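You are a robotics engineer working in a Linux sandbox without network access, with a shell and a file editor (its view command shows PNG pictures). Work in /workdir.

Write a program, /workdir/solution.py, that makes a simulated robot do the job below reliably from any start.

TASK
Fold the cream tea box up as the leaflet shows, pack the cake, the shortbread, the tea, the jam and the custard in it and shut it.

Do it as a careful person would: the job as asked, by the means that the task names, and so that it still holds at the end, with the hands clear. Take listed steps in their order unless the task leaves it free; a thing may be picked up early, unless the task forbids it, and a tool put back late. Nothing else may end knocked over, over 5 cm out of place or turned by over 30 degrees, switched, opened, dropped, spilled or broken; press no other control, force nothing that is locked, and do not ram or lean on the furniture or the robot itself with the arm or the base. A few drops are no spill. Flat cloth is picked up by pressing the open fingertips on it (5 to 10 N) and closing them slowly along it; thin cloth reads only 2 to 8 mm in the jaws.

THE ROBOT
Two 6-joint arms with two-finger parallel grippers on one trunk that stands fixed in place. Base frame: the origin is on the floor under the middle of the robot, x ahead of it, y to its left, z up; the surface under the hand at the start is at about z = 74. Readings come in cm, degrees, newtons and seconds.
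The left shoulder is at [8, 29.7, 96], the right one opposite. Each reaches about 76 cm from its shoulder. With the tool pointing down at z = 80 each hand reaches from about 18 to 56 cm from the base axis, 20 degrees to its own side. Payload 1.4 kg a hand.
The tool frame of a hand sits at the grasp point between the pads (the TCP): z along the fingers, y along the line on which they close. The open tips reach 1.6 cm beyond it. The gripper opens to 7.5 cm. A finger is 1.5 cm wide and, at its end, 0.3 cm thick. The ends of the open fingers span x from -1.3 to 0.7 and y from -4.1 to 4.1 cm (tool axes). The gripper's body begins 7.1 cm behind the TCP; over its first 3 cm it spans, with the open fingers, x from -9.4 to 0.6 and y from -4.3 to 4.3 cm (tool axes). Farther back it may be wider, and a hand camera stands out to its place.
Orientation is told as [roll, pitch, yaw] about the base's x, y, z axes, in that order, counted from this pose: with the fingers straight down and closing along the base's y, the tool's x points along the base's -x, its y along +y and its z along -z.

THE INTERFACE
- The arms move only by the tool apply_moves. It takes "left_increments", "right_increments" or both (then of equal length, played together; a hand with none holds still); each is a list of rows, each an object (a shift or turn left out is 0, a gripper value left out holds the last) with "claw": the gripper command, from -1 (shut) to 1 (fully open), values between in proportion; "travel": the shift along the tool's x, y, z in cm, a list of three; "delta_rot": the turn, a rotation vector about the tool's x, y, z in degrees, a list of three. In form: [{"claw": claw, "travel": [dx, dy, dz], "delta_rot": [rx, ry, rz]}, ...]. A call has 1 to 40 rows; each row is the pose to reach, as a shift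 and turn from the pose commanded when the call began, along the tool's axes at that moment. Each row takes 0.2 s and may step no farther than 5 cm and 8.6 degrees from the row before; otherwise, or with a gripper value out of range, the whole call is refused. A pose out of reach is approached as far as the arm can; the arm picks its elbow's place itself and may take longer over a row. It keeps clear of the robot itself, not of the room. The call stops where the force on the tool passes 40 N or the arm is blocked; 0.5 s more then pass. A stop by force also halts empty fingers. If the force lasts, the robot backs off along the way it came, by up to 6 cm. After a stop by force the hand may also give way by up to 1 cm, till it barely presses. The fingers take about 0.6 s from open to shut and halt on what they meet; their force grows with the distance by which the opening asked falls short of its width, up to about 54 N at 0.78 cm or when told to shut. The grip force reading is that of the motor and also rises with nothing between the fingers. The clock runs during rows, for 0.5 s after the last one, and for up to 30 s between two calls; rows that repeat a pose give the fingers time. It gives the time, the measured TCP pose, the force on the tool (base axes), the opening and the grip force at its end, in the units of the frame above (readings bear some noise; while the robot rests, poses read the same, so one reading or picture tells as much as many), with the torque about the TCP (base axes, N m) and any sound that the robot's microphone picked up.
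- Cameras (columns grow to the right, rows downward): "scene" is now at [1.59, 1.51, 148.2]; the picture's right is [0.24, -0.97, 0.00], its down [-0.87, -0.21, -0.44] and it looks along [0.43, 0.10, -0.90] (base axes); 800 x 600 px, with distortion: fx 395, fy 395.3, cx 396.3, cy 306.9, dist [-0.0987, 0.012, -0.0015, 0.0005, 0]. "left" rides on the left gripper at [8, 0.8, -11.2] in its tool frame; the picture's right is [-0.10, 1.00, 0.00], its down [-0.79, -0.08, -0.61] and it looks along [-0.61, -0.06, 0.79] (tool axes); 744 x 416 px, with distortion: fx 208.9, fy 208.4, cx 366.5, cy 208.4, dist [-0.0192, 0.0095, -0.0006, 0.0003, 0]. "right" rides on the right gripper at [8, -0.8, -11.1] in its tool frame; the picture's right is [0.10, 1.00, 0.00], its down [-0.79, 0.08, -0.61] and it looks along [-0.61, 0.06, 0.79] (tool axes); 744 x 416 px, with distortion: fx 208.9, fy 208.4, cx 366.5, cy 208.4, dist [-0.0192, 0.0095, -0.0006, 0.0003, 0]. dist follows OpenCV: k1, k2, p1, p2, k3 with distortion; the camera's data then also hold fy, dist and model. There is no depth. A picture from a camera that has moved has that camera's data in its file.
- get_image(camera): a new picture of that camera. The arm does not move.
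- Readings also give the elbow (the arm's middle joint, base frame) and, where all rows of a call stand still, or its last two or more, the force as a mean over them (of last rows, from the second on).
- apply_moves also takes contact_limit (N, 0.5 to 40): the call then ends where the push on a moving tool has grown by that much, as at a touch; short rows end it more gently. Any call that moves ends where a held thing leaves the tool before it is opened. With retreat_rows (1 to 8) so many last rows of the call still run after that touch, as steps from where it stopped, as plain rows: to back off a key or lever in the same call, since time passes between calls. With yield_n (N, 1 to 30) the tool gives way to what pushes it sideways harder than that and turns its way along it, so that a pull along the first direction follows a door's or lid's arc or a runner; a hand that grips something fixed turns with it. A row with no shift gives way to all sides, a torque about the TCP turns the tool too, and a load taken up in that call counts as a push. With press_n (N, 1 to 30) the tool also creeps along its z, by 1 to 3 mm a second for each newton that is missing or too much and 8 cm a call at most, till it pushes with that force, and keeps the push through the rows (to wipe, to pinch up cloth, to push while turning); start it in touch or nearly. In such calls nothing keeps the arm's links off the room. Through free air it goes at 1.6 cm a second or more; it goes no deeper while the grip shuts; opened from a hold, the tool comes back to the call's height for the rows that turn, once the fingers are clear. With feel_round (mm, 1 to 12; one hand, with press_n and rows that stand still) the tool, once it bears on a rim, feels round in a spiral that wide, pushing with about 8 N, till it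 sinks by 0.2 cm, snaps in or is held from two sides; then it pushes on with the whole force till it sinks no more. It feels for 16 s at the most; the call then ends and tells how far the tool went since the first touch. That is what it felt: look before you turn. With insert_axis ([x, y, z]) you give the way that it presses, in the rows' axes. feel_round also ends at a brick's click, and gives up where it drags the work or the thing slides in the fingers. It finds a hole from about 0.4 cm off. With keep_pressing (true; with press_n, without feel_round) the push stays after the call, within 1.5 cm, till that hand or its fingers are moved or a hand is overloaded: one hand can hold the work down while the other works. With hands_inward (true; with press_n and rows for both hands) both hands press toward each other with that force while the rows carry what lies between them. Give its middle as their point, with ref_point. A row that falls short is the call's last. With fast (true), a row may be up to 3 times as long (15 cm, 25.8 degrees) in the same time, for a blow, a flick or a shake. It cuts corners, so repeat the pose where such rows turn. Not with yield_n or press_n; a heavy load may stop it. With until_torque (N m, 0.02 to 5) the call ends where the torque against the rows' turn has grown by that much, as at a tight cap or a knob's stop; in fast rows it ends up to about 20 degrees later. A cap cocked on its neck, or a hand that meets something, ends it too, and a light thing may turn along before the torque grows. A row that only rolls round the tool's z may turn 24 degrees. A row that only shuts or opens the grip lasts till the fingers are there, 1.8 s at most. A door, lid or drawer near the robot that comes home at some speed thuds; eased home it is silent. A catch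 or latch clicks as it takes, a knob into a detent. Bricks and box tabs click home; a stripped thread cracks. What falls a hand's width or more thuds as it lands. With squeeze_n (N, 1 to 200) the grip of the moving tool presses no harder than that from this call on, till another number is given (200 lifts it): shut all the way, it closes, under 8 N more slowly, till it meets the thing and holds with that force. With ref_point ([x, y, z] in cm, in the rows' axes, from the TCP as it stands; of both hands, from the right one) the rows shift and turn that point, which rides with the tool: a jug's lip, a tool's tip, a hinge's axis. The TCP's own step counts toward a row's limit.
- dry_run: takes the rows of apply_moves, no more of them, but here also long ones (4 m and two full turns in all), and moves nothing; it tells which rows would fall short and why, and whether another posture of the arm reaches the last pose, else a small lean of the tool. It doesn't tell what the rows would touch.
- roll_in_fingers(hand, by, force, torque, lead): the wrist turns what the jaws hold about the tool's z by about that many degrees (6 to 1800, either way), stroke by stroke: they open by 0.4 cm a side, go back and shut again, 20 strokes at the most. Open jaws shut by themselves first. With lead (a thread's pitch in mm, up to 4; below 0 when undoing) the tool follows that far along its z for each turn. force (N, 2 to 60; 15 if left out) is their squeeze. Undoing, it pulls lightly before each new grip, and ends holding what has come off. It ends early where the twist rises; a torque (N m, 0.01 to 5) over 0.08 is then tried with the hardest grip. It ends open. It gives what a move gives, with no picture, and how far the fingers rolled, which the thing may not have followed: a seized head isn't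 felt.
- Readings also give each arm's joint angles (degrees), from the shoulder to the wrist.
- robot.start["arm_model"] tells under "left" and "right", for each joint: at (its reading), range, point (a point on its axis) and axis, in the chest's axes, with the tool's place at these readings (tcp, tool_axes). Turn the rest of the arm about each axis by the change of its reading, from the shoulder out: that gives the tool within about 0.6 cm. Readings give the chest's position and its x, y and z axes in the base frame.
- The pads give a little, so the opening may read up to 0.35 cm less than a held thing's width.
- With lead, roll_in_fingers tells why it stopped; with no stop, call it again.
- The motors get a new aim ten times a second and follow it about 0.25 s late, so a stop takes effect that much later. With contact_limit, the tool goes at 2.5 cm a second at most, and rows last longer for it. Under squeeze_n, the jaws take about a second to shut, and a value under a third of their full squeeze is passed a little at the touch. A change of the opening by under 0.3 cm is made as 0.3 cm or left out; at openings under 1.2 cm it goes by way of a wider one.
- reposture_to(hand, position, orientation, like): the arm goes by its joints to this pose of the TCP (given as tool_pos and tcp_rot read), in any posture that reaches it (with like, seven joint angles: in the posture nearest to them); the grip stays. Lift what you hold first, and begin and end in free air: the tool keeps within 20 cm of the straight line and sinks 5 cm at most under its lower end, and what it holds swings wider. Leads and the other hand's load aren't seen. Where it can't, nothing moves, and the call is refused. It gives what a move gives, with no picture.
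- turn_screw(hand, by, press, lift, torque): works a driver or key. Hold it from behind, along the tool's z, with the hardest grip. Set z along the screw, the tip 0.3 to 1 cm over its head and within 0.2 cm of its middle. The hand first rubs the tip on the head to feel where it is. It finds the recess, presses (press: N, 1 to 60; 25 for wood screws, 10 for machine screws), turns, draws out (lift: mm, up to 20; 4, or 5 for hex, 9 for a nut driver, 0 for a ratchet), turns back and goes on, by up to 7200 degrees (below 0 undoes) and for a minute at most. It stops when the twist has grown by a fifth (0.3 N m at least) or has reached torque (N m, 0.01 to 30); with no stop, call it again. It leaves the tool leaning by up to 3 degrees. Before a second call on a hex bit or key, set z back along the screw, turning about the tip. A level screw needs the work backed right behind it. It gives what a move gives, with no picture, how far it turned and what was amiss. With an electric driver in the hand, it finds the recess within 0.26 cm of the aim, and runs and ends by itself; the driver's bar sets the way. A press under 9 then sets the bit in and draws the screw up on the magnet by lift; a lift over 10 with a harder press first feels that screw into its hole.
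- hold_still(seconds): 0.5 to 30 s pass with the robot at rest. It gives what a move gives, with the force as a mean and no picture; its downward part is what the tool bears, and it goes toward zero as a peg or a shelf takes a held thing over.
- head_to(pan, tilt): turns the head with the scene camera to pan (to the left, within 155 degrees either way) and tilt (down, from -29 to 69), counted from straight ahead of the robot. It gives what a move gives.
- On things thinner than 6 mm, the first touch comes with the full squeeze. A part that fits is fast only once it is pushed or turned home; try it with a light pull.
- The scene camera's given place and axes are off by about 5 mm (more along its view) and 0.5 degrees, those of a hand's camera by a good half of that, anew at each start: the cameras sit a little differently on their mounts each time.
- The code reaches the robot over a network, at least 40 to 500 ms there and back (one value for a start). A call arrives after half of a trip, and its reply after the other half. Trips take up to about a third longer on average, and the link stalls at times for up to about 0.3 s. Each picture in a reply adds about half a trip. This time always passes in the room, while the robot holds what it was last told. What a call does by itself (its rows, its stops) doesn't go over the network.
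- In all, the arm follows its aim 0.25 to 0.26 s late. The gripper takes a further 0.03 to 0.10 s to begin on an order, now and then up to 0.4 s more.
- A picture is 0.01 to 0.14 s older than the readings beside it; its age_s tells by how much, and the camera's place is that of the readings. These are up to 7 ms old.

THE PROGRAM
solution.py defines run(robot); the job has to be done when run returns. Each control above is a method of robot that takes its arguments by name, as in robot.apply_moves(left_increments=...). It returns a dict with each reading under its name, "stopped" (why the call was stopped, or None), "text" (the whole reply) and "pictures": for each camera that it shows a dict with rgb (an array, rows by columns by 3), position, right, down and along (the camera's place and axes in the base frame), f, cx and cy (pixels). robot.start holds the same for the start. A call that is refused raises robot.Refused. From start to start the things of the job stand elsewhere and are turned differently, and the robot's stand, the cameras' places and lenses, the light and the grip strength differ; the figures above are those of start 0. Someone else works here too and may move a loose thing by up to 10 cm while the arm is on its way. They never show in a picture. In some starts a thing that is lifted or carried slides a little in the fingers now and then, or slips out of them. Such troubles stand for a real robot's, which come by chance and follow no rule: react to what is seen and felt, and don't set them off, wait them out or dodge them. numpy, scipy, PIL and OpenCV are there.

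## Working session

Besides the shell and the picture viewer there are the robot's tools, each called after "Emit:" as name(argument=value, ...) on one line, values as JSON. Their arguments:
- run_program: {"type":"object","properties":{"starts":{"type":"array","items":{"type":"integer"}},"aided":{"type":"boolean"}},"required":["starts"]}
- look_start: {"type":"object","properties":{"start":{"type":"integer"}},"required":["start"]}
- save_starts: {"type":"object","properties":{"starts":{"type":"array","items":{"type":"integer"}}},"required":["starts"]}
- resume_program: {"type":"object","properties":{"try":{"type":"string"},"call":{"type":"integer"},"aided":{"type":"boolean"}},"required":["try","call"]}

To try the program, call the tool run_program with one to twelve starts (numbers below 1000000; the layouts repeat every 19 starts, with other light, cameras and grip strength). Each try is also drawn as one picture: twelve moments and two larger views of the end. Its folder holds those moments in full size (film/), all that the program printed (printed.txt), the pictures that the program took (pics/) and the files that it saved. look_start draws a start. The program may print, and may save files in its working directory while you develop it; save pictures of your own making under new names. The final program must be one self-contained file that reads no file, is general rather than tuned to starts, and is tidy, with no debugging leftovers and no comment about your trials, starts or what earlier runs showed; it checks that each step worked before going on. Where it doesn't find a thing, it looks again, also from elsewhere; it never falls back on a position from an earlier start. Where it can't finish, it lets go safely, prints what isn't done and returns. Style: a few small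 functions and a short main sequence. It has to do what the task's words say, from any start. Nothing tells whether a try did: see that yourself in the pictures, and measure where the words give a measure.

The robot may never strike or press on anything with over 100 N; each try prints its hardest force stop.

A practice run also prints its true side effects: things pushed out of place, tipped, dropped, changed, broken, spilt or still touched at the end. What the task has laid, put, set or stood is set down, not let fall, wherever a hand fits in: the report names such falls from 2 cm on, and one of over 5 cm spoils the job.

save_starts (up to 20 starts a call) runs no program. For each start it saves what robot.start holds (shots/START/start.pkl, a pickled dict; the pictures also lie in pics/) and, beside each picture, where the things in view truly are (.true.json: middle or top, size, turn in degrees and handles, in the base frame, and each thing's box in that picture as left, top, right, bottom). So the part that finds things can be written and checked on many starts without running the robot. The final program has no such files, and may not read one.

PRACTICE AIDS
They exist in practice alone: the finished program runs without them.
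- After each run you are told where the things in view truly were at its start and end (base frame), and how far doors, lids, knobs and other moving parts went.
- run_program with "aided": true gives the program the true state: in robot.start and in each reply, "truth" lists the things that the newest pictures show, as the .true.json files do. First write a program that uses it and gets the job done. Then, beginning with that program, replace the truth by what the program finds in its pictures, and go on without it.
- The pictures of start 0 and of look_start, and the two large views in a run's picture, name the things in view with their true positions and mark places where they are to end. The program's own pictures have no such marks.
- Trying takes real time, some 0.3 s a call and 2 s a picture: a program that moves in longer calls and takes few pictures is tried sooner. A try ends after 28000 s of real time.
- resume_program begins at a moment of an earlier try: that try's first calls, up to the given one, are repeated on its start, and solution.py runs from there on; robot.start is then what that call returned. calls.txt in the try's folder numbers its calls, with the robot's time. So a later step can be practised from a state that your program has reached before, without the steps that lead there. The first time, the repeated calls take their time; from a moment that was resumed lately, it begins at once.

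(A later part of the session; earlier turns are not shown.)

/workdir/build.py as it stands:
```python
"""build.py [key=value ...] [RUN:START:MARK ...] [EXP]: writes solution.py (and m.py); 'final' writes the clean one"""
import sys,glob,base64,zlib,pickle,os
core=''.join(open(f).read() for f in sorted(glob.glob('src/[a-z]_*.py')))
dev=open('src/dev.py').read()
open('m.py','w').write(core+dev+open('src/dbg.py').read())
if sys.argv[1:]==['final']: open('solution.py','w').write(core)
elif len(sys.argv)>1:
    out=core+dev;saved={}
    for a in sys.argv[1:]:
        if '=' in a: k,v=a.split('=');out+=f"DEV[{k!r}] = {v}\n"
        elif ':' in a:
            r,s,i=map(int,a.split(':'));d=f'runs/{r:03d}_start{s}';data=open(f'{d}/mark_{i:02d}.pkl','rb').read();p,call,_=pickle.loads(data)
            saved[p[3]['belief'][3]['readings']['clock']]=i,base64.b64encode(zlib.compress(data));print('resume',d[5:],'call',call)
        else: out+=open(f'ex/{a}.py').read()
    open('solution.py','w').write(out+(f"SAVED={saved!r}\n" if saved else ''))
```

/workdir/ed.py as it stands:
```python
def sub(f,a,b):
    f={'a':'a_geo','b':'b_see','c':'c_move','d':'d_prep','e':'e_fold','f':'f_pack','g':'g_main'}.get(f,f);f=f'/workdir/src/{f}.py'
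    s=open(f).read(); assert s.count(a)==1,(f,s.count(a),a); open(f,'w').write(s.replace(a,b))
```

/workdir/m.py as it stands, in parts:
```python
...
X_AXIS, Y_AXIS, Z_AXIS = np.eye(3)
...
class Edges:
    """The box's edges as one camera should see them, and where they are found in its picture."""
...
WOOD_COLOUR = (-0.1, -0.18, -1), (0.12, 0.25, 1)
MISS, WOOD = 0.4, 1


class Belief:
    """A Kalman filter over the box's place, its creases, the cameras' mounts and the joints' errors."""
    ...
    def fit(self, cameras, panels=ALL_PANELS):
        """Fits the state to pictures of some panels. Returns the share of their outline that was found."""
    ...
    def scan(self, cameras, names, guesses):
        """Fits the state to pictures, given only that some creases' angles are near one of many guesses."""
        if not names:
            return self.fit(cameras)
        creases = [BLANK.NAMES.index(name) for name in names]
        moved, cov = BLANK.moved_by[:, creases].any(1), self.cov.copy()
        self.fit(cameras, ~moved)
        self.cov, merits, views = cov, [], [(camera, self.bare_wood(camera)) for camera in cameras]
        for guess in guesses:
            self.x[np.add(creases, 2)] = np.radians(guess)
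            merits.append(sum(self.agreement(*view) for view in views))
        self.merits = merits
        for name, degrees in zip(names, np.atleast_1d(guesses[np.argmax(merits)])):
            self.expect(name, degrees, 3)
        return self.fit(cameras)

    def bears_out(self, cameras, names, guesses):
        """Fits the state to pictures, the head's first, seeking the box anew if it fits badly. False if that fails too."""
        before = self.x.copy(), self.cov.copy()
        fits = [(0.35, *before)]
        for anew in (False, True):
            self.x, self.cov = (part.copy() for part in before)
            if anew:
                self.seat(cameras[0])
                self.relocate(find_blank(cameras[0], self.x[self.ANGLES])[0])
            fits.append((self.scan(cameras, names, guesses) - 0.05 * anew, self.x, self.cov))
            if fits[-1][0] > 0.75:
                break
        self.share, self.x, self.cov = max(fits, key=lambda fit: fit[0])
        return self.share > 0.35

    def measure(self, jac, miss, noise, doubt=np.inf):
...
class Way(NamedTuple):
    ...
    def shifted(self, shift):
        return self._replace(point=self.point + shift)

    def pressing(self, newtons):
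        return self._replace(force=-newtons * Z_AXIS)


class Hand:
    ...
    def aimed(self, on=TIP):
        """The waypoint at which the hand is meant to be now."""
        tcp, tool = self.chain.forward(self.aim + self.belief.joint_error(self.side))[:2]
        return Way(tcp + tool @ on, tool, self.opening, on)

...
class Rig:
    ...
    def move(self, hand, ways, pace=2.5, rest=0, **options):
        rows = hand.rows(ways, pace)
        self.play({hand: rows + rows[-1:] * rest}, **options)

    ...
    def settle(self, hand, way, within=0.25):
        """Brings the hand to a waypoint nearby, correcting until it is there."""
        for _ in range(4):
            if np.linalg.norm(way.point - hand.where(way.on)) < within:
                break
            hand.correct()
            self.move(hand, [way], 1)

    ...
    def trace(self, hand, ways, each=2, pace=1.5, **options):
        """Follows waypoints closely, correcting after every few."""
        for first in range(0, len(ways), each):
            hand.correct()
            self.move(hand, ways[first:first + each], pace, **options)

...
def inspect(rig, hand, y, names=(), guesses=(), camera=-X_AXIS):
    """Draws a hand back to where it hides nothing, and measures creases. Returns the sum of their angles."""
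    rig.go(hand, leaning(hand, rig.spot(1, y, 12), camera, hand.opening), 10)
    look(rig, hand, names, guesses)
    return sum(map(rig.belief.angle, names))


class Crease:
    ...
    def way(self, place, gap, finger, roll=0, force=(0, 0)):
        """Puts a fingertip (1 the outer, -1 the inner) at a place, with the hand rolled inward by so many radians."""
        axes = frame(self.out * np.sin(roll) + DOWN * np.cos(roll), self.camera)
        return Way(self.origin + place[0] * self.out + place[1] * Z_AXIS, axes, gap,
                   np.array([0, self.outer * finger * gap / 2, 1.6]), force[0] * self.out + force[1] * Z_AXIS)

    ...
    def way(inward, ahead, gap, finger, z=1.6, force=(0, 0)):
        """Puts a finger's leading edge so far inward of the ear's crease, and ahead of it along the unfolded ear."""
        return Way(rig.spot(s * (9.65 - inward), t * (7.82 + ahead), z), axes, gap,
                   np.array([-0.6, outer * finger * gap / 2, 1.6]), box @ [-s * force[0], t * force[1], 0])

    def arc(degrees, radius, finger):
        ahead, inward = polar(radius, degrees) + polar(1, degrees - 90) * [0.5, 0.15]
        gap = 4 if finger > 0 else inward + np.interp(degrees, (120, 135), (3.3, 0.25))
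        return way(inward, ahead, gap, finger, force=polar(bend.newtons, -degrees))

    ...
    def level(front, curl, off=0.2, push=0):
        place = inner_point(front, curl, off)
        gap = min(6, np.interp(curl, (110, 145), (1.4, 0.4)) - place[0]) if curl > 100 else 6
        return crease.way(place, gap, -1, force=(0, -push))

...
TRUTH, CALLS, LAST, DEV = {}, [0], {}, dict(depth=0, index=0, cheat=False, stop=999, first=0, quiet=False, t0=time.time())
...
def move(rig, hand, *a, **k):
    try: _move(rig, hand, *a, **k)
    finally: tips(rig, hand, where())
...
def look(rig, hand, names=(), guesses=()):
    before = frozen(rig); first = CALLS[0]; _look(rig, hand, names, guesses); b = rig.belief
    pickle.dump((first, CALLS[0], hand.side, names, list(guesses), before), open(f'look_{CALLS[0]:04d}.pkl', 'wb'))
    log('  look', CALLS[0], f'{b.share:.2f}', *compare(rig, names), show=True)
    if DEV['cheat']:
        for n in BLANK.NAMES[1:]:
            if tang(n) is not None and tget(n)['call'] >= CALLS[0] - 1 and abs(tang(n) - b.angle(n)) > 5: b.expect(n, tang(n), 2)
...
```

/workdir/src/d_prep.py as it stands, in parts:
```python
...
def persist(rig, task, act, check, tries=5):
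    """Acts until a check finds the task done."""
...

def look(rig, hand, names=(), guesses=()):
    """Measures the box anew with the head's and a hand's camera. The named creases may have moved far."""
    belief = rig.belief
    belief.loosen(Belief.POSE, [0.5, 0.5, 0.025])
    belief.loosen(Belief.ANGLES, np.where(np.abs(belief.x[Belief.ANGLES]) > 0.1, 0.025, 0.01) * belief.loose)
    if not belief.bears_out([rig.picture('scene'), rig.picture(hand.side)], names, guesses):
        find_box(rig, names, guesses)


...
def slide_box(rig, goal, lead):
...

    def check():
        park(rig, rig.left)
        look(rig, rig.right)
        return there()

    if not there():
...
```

Emit:
run_program(starts=[43,5,24], aided=true)

```text
start 43: the program ran to its end; ended at 189 s after 114 calls; force stops 0; side effects: none; picture: runs/081_start43/film.png
truly, at the start (base frame, cm): cream tea box middle [45.4, -21.0, 74.1], turned 132.0 degrees; cake middle [54.9, 7.4, 75.2], turned -48.0 degrees; cream tea box inside top [45.3, -21.1, 74.3], turned 132.0 degrees; shortbread middle [32.3, 4.3, 75.0], turned 96.0 degrees; tea middle [39.9, 19.5, 74.9], turned 128.0 degrees; jam middle [49.0, 19.8, 75.0], turned -77.0 degrees; custard middle [70.2, 7.3, 75.2], turned 175.0 degrees; cream tea box right side middle [37.2, -11.9, 74.1], turned to 0.0 degrees (shut 90.0, open 0.0); cream tea box right back ear middle [29.2, -19.1, 74.1], turned to 0.0 degrees (shut 90.0, open 0.0); cream tea box right front ear middle [45.1, -4.7, 74.1], turned to -0.0 degrees (shut 90.0, open 0.0); cream tea box back wall middle [37.4, -28.3, 74.1], turned to -0.0 degrees (shut 90.0, open 0.0); cream tea box right lid wing middle [21.9, -27.1, 74.1], turned to 0.0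 degrees (shut 90.0, open 0.0); cream tea box front wall middle [53.4, -13.8, 74.1], turned to -0.0 degrees (shut 90.0, open 0.0); cream tea box wall top middle [55.7, -11.8, 74.1], turned to -0.0 degrees (shut 90.0, open 0.0); cream tea box inner wall middle [57.8, -9.8, 74.1], turned to -0.0 degrees (shut 90.0, open 0.0); cream tea box lid middle [29.7, -35.2, 74.1], turned to -0.0 degrees (shut 90.0, open 0.0)
truly, at the end (base frame, cm): cream tea box middle [45.4, -21.0, 74.1], turned 132.0 degrees; cake middle [31.9, 39.4, 75.2], turned 19.0 degrees; cream tea box inside top [45.3, -21.1, 74.3], turned 132.0 degrees; shortbread middle [42.1, 31.1, 75.0], turned -179.0 degrees; tea middle [31.7, 30.8, 74.9], turned 92.0 degrees; jam middle [46.2, 25.2, 75.0], turned -76.0 degrees; custard middle [50.8, 36.3, 75.2], turned -164.0 degrees; cream tea box lid flap middle [22.4, -41.8, 74.1], turned to -0.0 degrees (shut 90.0, open 0.0); cream tea box lid middle [29.7, -35.2, 74.1], turned to -0.0 degrees (shut 90.0, open 0.0); cream tea box left lid wing middle [37.0, -43.8, 74.1], turned to 0.0 degrees (shut 90.0, open 0.0); cream tea box right lid wing middle [21.9, -27.1, 74.1], turned to 0.0 degrees (shut 90.0, open 0.0); cream tea box back wall middle [37.4, -28.3, 74.1], turned to -0.0 degrees (shut 90.0, open 0.0); cream tea box left back ear middle [45.7, -37.4, 74.1], turned to 0.0 degrees (shut 90.0, open 0.0); cream tea box right back ear middle [29.2, -19.1, 74.1], turned to 0.0 degrees (shut 90.0, open 0.0); cream tea box left side middle [53.7, -30.2, 74.1], turned to -0.0 degrees (shut 90.0, open 0.0)
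truly, parts that move: cream tea box right side turns from 90 (shut) to 0 (open) degrees: 0 at the start, 0 to 0 on the way, 0 at the end; cream tea box right back ear turns from 90 (shut) to 0 (open) degrees: 0 at the start, 0 to 0 on the way, 0 at the end; cream tea box right front ear turns from 90 (shut) to 0 (open) degrees: -0 at the start, -0 to -0 on the way, -0 at the end; cream tea box back wall turns from 90 (shut) to 0 (open) degrees: -0 at the start, -0 to -0 on the way, -0 at the end; cream tea box right lid wing turns from 90 (shut) to 0 (open) degrees: 0 at the start, 0 to 0 on the way, 0 at the end; cream tea box front wall turns from 90 (shut) to 0 (open) degrees: -0 at the start, -0 to -0 on the way, -0 at the end; cream tea box wall top turns from 90 (shut) to 0 (open) degrees: -0 at the start, -0 to -0 on the way, -0 at the end; cream tea box inner wall turns from 90 (shut) to 0 (open) degrees: -0 at the start, -0 to -0 on the way, -0 at the end
Stopped while trying to set the jam aside: the jam is not where it was seen

start 5: the program ran to its end; ended at 183 s after 111 calls; force stops 0; side effects: none; picture: runs/081_start5/film.png
truly, at the start (base frame, cm): cream tea box middle [45.4, -21.0, 74.1], turned 132.0 degrees; cake middle [54.9, 7.4, 75.2], turned -48.0 degrees; cream tea box inside top [45.3, -21.1, 74.3], turned 132.0 degrees; shortbread middle [32.3, 4.3, 75.0], turned 96.0 degrees; tea middle [39.9, 19.5, 74.9], turned 128.0 degrees; jam middle [49.0, 19.8, 75.0], turned -77.0 degrees; custard middle [70.2, 7.3, 75.2], turned 175.0 degrees; cream tea box right side middle [37.2, -11.9, 74.1], turned to 0.0 degrees (shut 90.0, open 0.0); cream tea box right back ear middle [29.2, -19.1, 74.1], turned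 to 0.0 degrees (shut 90.0, open 0.0); cream tea box right front ear middle [45.1, -4.7, 74.1], turned to -0.0 degrees (shut 90.0, open 0.0); cream tea box back wall middle [37.4, -28.3, 74.1], turned to -0.0 degrees (shut 90.0, open 0.0); cream tea box right lid wing middle [21.9, -27.1, 74.1], turned to 0.0 degrees (shut 90.0, open 0.0); cream tea box front wall middle [53.4, -13.8, 74.1], turned to -0.0 degrees (shut 90.0, open 0.0); cream tea box lid middle [29.7, -35.2, 74.1], turned to -0.0 degrees (shut 90.0, open 0.0); cream tea box wall top middle [55.7, -11.8, 74.1], turned to -0.0 degrees (shut 90.0, open 0.0); cream tea box inner wall middle [57.8, -9.8, 74.1], turned to -0.0 degrees (shut 90.0, open 0.0)
truly, at the end (base frame, cm): cream tea box middle [45.4, -21.0, 74.1], turned 132.0 degrees; cake middle [42.5, 30.9, 75.2], turned -4.0 degrees; cream tea box inside top [45.3, -21.1, 74.3], turned 132.0 degrees; shortbread middle [31.1, 40.0, 75.0], turned -159.0 degrees; tea middle [31.4, 30.7, 74.9], turned 93.0 degrees; jam middle [49.0, 19.8, 75.0], turned -77.0 degrees; custard middle [50.3, 37.3, 75.2], turned -163.0 degrees; cream tea box lid flap middle [22.4, -41.8, 74.1], turned to -0.0 degrees (shut 90.0, open 0.0); cream tea box lid middle [29.7, -35.2, 74.1], turned to -0.0 degrees (shut 90.0, open 0.0); cream tea box left lid wing middle [37.0, -43.8, 74.1], turned to 0.0 degrees (shut 90.0, open 0.0); cream tea box right lid wing middle [21.9, -27.1, 74.1], turned to 0.0 degrees (shut 90.0, open 0.0); cream tea box back wall middle [37.4, -28.3, 74.1], turned to -0.0 degrees (shut 90.0, open 0.0); cream tea box left back ear middle [45.7, -37.4, 74.1], turned to 0.0 degrees (shut 90.0, open 0.0); cream tea box right back ear middle [29.2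, -19.1, 74.1], turned to 0.0 degrees (shut 90.0, open 0.0); cream tea box left side middle [53.7, -30.2, 74.1], turned to -0.0 degrees (shut 90.0, open 0.0)
truly, parts that move: cream tea box right side turns from 90 (shut) to 0 (open) degrees: 0 at the start, 0 to 0 on the way, 0 at the end; cream tea box right back ear turns from 90 (shut) to 0 (open) degrees: 0 at the start, 0 to 0 on the way, 0 at the end; cream tea box right front ear turns from 90 (shut) to 0 (open) degrees: -0 at the start, -0 to -0 on the way, -0 at the end; cream tea box back wall turns from 90 (shut) to 0 (open) degrees: -0 at the start, -0 to -0 on the way, -0 at the end; cream tea box right lid wing turns from 90 (shut) to 0 (open) degrees: 0 at the start, 0 to 0 on the way, 0 at the end; cream tea box front wall turns from 90 (shut) to 0 (open) degrees: -0 at the start, -0 to -0 on the way, -0 at the end; cream tea box lid turns from 90 (shut) to 0 (open) degrees: -0 at the start, -0 to -0 on the way, -0 at the end; cream tea box wall top turns from 90 (shut) to 0 (open) degrees: -0 at the start, -0 to -0 on the way, -0 at the end

start 24: the program ran to its end; ended at 274 s after 155 calls; force stops 0; side effects: none; picture: runs/081_start24/film.png
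truly, at the start (base frame, cm): cream tea box middle [45.4, -21.0, 74.1], turned 132.0 degrees; cake middle [54.9, 7.4, 75.2], turned -48.0 degrees; cream tea box inside top [45.3, -21.1, 74.3], turned 132.0 degrees; shortbread middle [32.3, 4.3, 75.0], turned 96.0 degrees; tea middle [39.9, 19.5, 74.9], turned 128.0 degrees; jam middle [49.0, 19.8, 75.0], turned -77.0 degrees; custard middle [70.2, 7.3, 75.2], turned 175.0 degrees; cream tea box right side middle [37.2, -11.9, 74.1], turned to 0.0 degrees (shut 90.0, open 0.0); cream tea box right back ear middle [29.2, -19.1, 74.1], turned to 0.0 degrees (shut 90.0, open 0.0); cream tea box right front ear middle [45.1, -4.7, 74.1], turned to -0.0 degrees (shut 90.0, open 0.0); cream tea box right lid wing middle [21.9, -27.1, 74.1], turned to 0.0 degrees (shut 90.0, open 0.0); cream tea box back wall middle [37.4, -28.3, 74.1], turned to -0.0 degrees (shut 90.0, open 0.0); cream tea box lid middle [29.7, -35.2, 74.1], turned to -0.0 degrees (shut 90.0, open 0.0); cream tea box front wall middle [53.4, -13.8, 74.1], turned to -0.0 degrees (shut 90.0, open 0.0); cream tea box wall top middle [55.7, -11.8, 74.1], turned to -0.0 degrees (shut 90.0, open 0.0); cream tea box inner wall middle [57.8, -9.8, 74.1], turned to -0.0 degrees (shut 90.0, open 0.0)
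truly, at the end (base frame, cm): cream tea box middle [45.4, -21.0, 74.1], turned 132.0 degrees; cake middle [36.4, 21.5, 75.2], turned -17.0 degrees; cream tea box inside top [45.3, -21.1, 74.3], turned 132.0 degrees; shortbread middle [31.0, 39.8, 75.0], turned -159.0 degrees; tea middle [31.7, 30.7, 74.9], turned 92.0 degrees; jam middle [42.2, 30.8, 75.0], turned -62.0 degrees; custard middle [41.2, 40.0, 75.2], turned -159.0 degrees; cream tea box lid flap middle [22.4, -41.8, 74.1], turned to -0.0 degrees (shut 90.0, open 0.0); cream tea box lid middle [29.7, -35.2, 74.1], turned to -0.0 degrees (shut 90.0, open 0.0); cream tea box left lid wing middle [37.0, -43.8, 74.1], turned to 0.0 degrees (shut 90.0, open 0.0); cream tea box right lid wing middle [21.9, -27.1, 74.1], turned to 0.0 degrees (shut 90.0, open 0.0); cream tea box back wall middle [37.4, -28.3, 74.1], turned to -0.0 degrees (shut 90.0, open 0.0); cream tea box left back ear middle [45.7, -37.4, 74.1], turned to 0.0 degrees (shut 90.0, open 0.0); cream tea box right back ear middle [29.2, -19.1, 74.1], turned to 0.0 degrees (shut 90.0, open 0.0); cream tea box left side middle [53.7, -30.2, 74.1], turned to -0.0 degrees (shut 90.0, open 0.0)
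truly, parts that move: cream tea box right side turns from 90 (shut) to 0 (open) degrees: 0 at the start, 0 to 0 on the way, 0 at the end; cream tea box right back ear turns from 90 (shut) to 0 (open) degrees: 0 at the start, 0 to 0 on the way, 0 at the end; cream tea box right front ear turns from 90 (shut) to 0 (open) degrees: -0 at the start, -0 to -0 on the way, -0 at the end; cream tea box right lid wing turns from 90 (shut) to 0 (open) degrees: 0 at the start, 0 to 0 on the way, 0 at the end; cream tea box back wall turns from 90 (shut) to 0 (open) degrees: -0 at the start, -0 to -0 on the way, -0 at the end; cream tea box lid turns from 90 (shut) to 0 (open) degrees: -0 at the start, -0 to -0 on the way, -0 at the end; cream tea box front wall turns from 90 (shut) to 0 (open) degrees: -0 at the start, -0 to -0 on the way, -0 at the end; cream tea box wall top turns from 90 (shut) to 0 (open) degrees: -0 at the start, -0 to -0 on the way, -0 at the end
```

```bash
cd /workdir && cat runs/081_start24/steps.log | cut -c1-200; for s in 43 5 24; do echo $s; awk '/set the custard/{f=1} f' runs/081_start$s/moves.log | grep -E "pick\+(8|12)|put\+1[0-3]|nudge|>>|!!|#" | cut -c1-170 | head -12; done
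```

```text
#1 find_box c0 t0
#5 clear_the_way c23 t47
#5 set the tea aside c25 t53
#5 set the shortbread aside c45 t84
#5 set the jam aside c67 t120
#5 set the cake aside c86 t151
#5 set the custard aside c109 t188
end 155 t274 real 237 cpu 23 [45.4 -21. -48.] err [0.2 -1.2 -0.7]
43
#5 set the custard aside c93 t145
100 pick+8 l aim [-4.5 37.3 2.6] tips [-6.5 40.3 2.8] [-2.5 34.3 2.8] F [1. -0. 2.] w 7.3 0.1 |
101 pick+8 l aim [-4.5 37.3 1.1] tips [-6.5 40.3 1.2] [-2.5 34.3 1.2] F [1. 1. 1.] w 7.3 0.0 |
102 pick+12 l aim [-4.5 37.3 1.1] tips [-5.5 39.2 1.3] [-3.1 35.6 1.4] F [1. -0. 1.] w 4.35 7.5 |
103 put+12 l aim [-4.5 37.3 5.2] tips [-5.8 39.2 4.1] [-3.3 35.6 4.1] F [-1. -1. -2.] w 4.35 7.4 | cus [69.8 7.2 77.8] tilt1
5
#5 set the custard aside c87 t135
96 pick+8 l aim [-4.6 37.7 2.6] tips [-6.8 40.7 3.] [-2.6 34.5 3.1] F [-1. -1. 2.] w 7.47 0.0 |
97 pick+8 l aim [-4.6 37.7 1.1] tips [-6.7 40.9 1.4] [-2.5 34.7 1.4] F [-3. -2. 2.] w 7.47 0.1 |
98 pick+12 l aim [-4.6 37.7 1.1] tips [-5.6 39.9 1.6] [-3.1 36.2 1.5] F [-7. -4. 2.] w 4.45 3.2 |
99 put+12 l aim [-4.6 37.7 5.4] tips [-5.7 39.8 4.8] [-3.2 36.1 4.7] F [1. 1. -3.] w 4.45 3.3 | cus [70. 7.5 78.2] tilt1
24
#5 set the custard aside c109 t188
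118 pick+8 l aim [-4.8 37.5 2.6] tips [-6.8 40.6 3.2] [-2.8 34.5 3.2] F [-2. -2. 1.] w 7.29 0.2 |
119 pick+8 l aim [-4.8 37.5 1.1] tips [-7. 40.5 0.8] [-3. 34.5 0.8] F [-7. -5. 2.] w 7.29 0.0 |
120 pick+12 l aim [-4.8 37.5 1.1] tips [-6. 39.5 1.1] [-3.5 35.9 1.1] F [-6. -4. 1.] w 4.37 7.4 |
121 put+12 l aim [-4.8 37.5 4.9] tips [-6.3 39.5 3.3] [-3.8 35.9 3.3] F [0. -0. -4.] w 4.37 8.1 | cus [69.8 7.4 77.3] tilt1
143 pick+8 l aim [-40.4 42.9 1.9] tips [-43.5 44.7 2.1] [-37. 41.5 2.1] F [-0. 0. 2.] w 7.26 0.0 |
144 pick+8 l aim [-40.4 42.9 0.4] tips [-43.5 44.5 0.5] [-37. 41.3 0.5] F [1. -1. 2.] w 7.26 0.1 |
145 pick+12 l aim [-40.4 42.9 0.4] tips [-42.3 43.8 0.3] [-38.3 41.9 0.3] F [-2. -2. 3.] w 4.37 7.9 |
146 put+12 l aim [-40.4 42.9 4.1] tips [-42.2 43.8 3.6] [-38.3 41.8 3.5] F [-1. 0. -1.] w 4.37 8.2 | cus [50.9 37.4 78.3] 
```

```bash
cd /workdir && cat > e1.py <<'E'
from ed import sub
sub('b', "        self.merits = merits\n", "")
sub('b', """        self.share, self.x, self.cov = max(fits, key=lambda fit: fit[0])
        return self.share > 0.35
""", """        share, self.x, self.cov = max(fits, key=lambda fit: fit[0])
        return share > 0.35
""")
sub('dev', """def look(rig, hand, names=(), guesses=()):
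    before""", """_scan = Belief.scan
def scan(self, *a):
    DEV['share'] = _scan(self, *a); return DEV['share']
Belief.scan = scan
def look(rig, hand, names=(), guesses=()):
    before""")
sub('dev', "{b.share:.2f}", """{DEV["share"]:.2f}""")
E
python3 e1.py; grep -l "merits\|\.share" *.py src/*.py; awk 'length>120{print FILENAME":"FNR": "$0}' src/[a-g]_*.py; python3 -m pyflakes --version 2>/dev/null; python3 -m pycodestyle --version 2>/dev/null; python3 --version
```

```text
e1.py
m.py
solution.py
t14.py
t15.py
src/b_see.py
src/b_see.py:115:         score = np.choose(self.kind[:, None], [outline, np.abs(step) / 0.08, line / 0.03, np.maximum(cut, np.abs(step) / 0.2)])
src/b_see.py:123:         rival = (np.abs(self.apart.imag) < 0.5 * np.linalg.norm(self.along, axis=1)[:, None]) & (self.kind == self.OUTLINE)
src/b_see.py:292:         return ((trust * np.exp(-(found / reach) ** 2) - MISS * Edges.WORTH[edges.kind]) / crowd).sum() - WOOD * covered.sum()
src/b_see.py:319:         """Fits the state to pictures, the head's first, seeking the box anew if it fits badly. False if that fails too."""
src/b_see.py:334:         """Takes in a measurement that is off its forecast by `miss`, unless that is over `doubt` standard deviations."""
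src/e_fold.py:128:     """Swings an ear in, pinches it against its side and sets that upright again. s and t are the signs of its X and Y."""
src/e_fold.py:150:     rig.move(hand, [arc(degrees, 4.2, -1).pressing(0) for degrees in (145, 130, 110, 90, 65)] + [way(3.8, 3.5, 7, -1, 8)])
src/e_fold.py:167:         persist(rig, f'fold the {name}', act, lambda: inspect(rig, hand, 16 * t, [name], range(-50, 115, 5)) > bend.need)
src/e_fold.py:207:         rig.trace(hand, [level(*angles) for angles in np.linspace((start, rest), (max(start, 76), max(rest + 8, 42)), 3)], 1)
src/f_pack.py:65:     rig.move(helper, [helper.aimed().shifted(1.5 * Z_AXIS), back.way((2.5, 7), 0, 0, -0.5), back.way((1.5, 4), 0, 0, -0.5)])
Python 3.13.15
```

```bash
cd /workdir && cat > e1.py <<'E'
from ed import sub
sub('b', """        score = np.choose(self.kind[:, None], [outline, np.abs(step) / 0.08, line / 0.03, np.maximum(cut, np.abs(step) / 0.2)])
""", """        by_kind = [outline, np.abs(step) / 0.08, line / 0.03, np.maximum(cut, np.abs(step) / 0.2)]
        score = np.choose(self.kind[:, None], by_kind)
""")
sub('b', """        rival = (np.abs(self.apart.imag) < 0.5 * np.linalg.norm(self.along, axis=1)[:, None]) & (self.kind == self.OUTLINE)
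        halfway = 0.5 * self.apart.real * rival * (self.kind != self.OUTLINE)[:, None]
""", """        abreast = np.abs(self.apart.imag) < 0.5 * np.linalg.norm(self.along, axis=1)[:, None]
        halfway = 0.5 * self.apart.real * abreast * (self.kind == self.OUTLINE) * (self.kind != self.OUTLINE)[:, None]
""")
sub('b', """        return ((trust * np.exp(-(found / reach) ** 2) - MISS * Edges.WORTH[edges.kind]) / crowd).sum() - WOOD * covered.sum()
""", """        merit = trust * np.exp(-(found / reach) ** 2) - MISSING_EDGE * Edges.WORTH[edges.kind]
        return (merit / crowd).sum() - covered.sum()
""")
sub('b', "MISS, WOOD = 0.4, 1\n", "MISSING_EDGE = 0.4\n")
sub('b', '"""Fits the state to pictures, the head\'s first, seeking the box anew if it fits badly. False if that fails too."""',
         '"""Fits the state to pictures, seeking the box anew in the first if it fits badly. False if that fails."""')
sub('b', '"""Takes in a measurement that is off its forecast by `miss`, unless that is over `doubt` standard deviations."""',
         '"""Takes in a measurement that is `miss` off its forecast, unless that is over `doubt` times its spread."""')
sub('e', '"""Swings an ear in, pinches it against its side and sets that upright again. s and t are the signs of its X and Y."""',
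         '"""Swings an ear in, pinches it against its side and sets that upright. s and t are the signs of its X and Y."""')
sub('e', """    rig.move(hand, [arc(degrees, 4.2, -1).pressing(0) for degrees in (145, 130, 110, 90, 65)] + [way(3.8, 3.5, 7, -1, 8)])
""", """    easing = [arc(degrees, 4.2, -1).pressing(0) for degrees in (145, 130, 110, 90, 65)]
    rig.move(hand, easing + [way(3.8, 3.5, 7, -1, 8)])
""")
sub('e', """        persist(rig, f'fold the {name}', act, lambda: inspect(rig, hand, 16 * t, [name], range(-50, 115, 5)) > bend.need)
""", """        def check():
            return inspect(rig, hand, 16 * t, [name], range(-50, 115, 5)) > bend.need

        persist(rig, f'fold the {name}', act, check)
""")
sub('e', """        rig.trace(hand, [level(*angles) for angles in np.linspace((start, rest), (max(start, 76), max(rest + 8, 42)), 3)], 1)
""", """        uptake = np.linspace((start, rest), (max(start, 76), max(rest + 8, 42)), 3)
        rig.trace(hand, [level(*angles) for angles in uptake], 1)
""")
sub('f', """    rig.move(helper, [helper.aimed().shifted(1.5 * Z_AXIS), back.way((2.5, 7), 0, 0, -0.5), back.way((1.5, 4), 0, 0, -0.5)])
    rig.settle(helper, back.way((1.5, 4), 0, 0, -0.5))
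""", """    behind = [back.way(place, 0, 0, -0.5) for place in ((2.5, 7), (1.5, 4))]
    rig.move(helper, [helper.aimed().shifted(1.5 * Z_AXIS), *behind])
    rig.settle(helper, behind[-1])
""")
E
python3 e1.py; grep -n "WOOD\b\|MISS\b" src/*.py t*.py | head; awk 'length>120{print FILENAME":"FNR": "$0}' src/[a-g]_*.py; python3 build.py cheat=0; cp -r src src_old82
```

```text
(no output)
```

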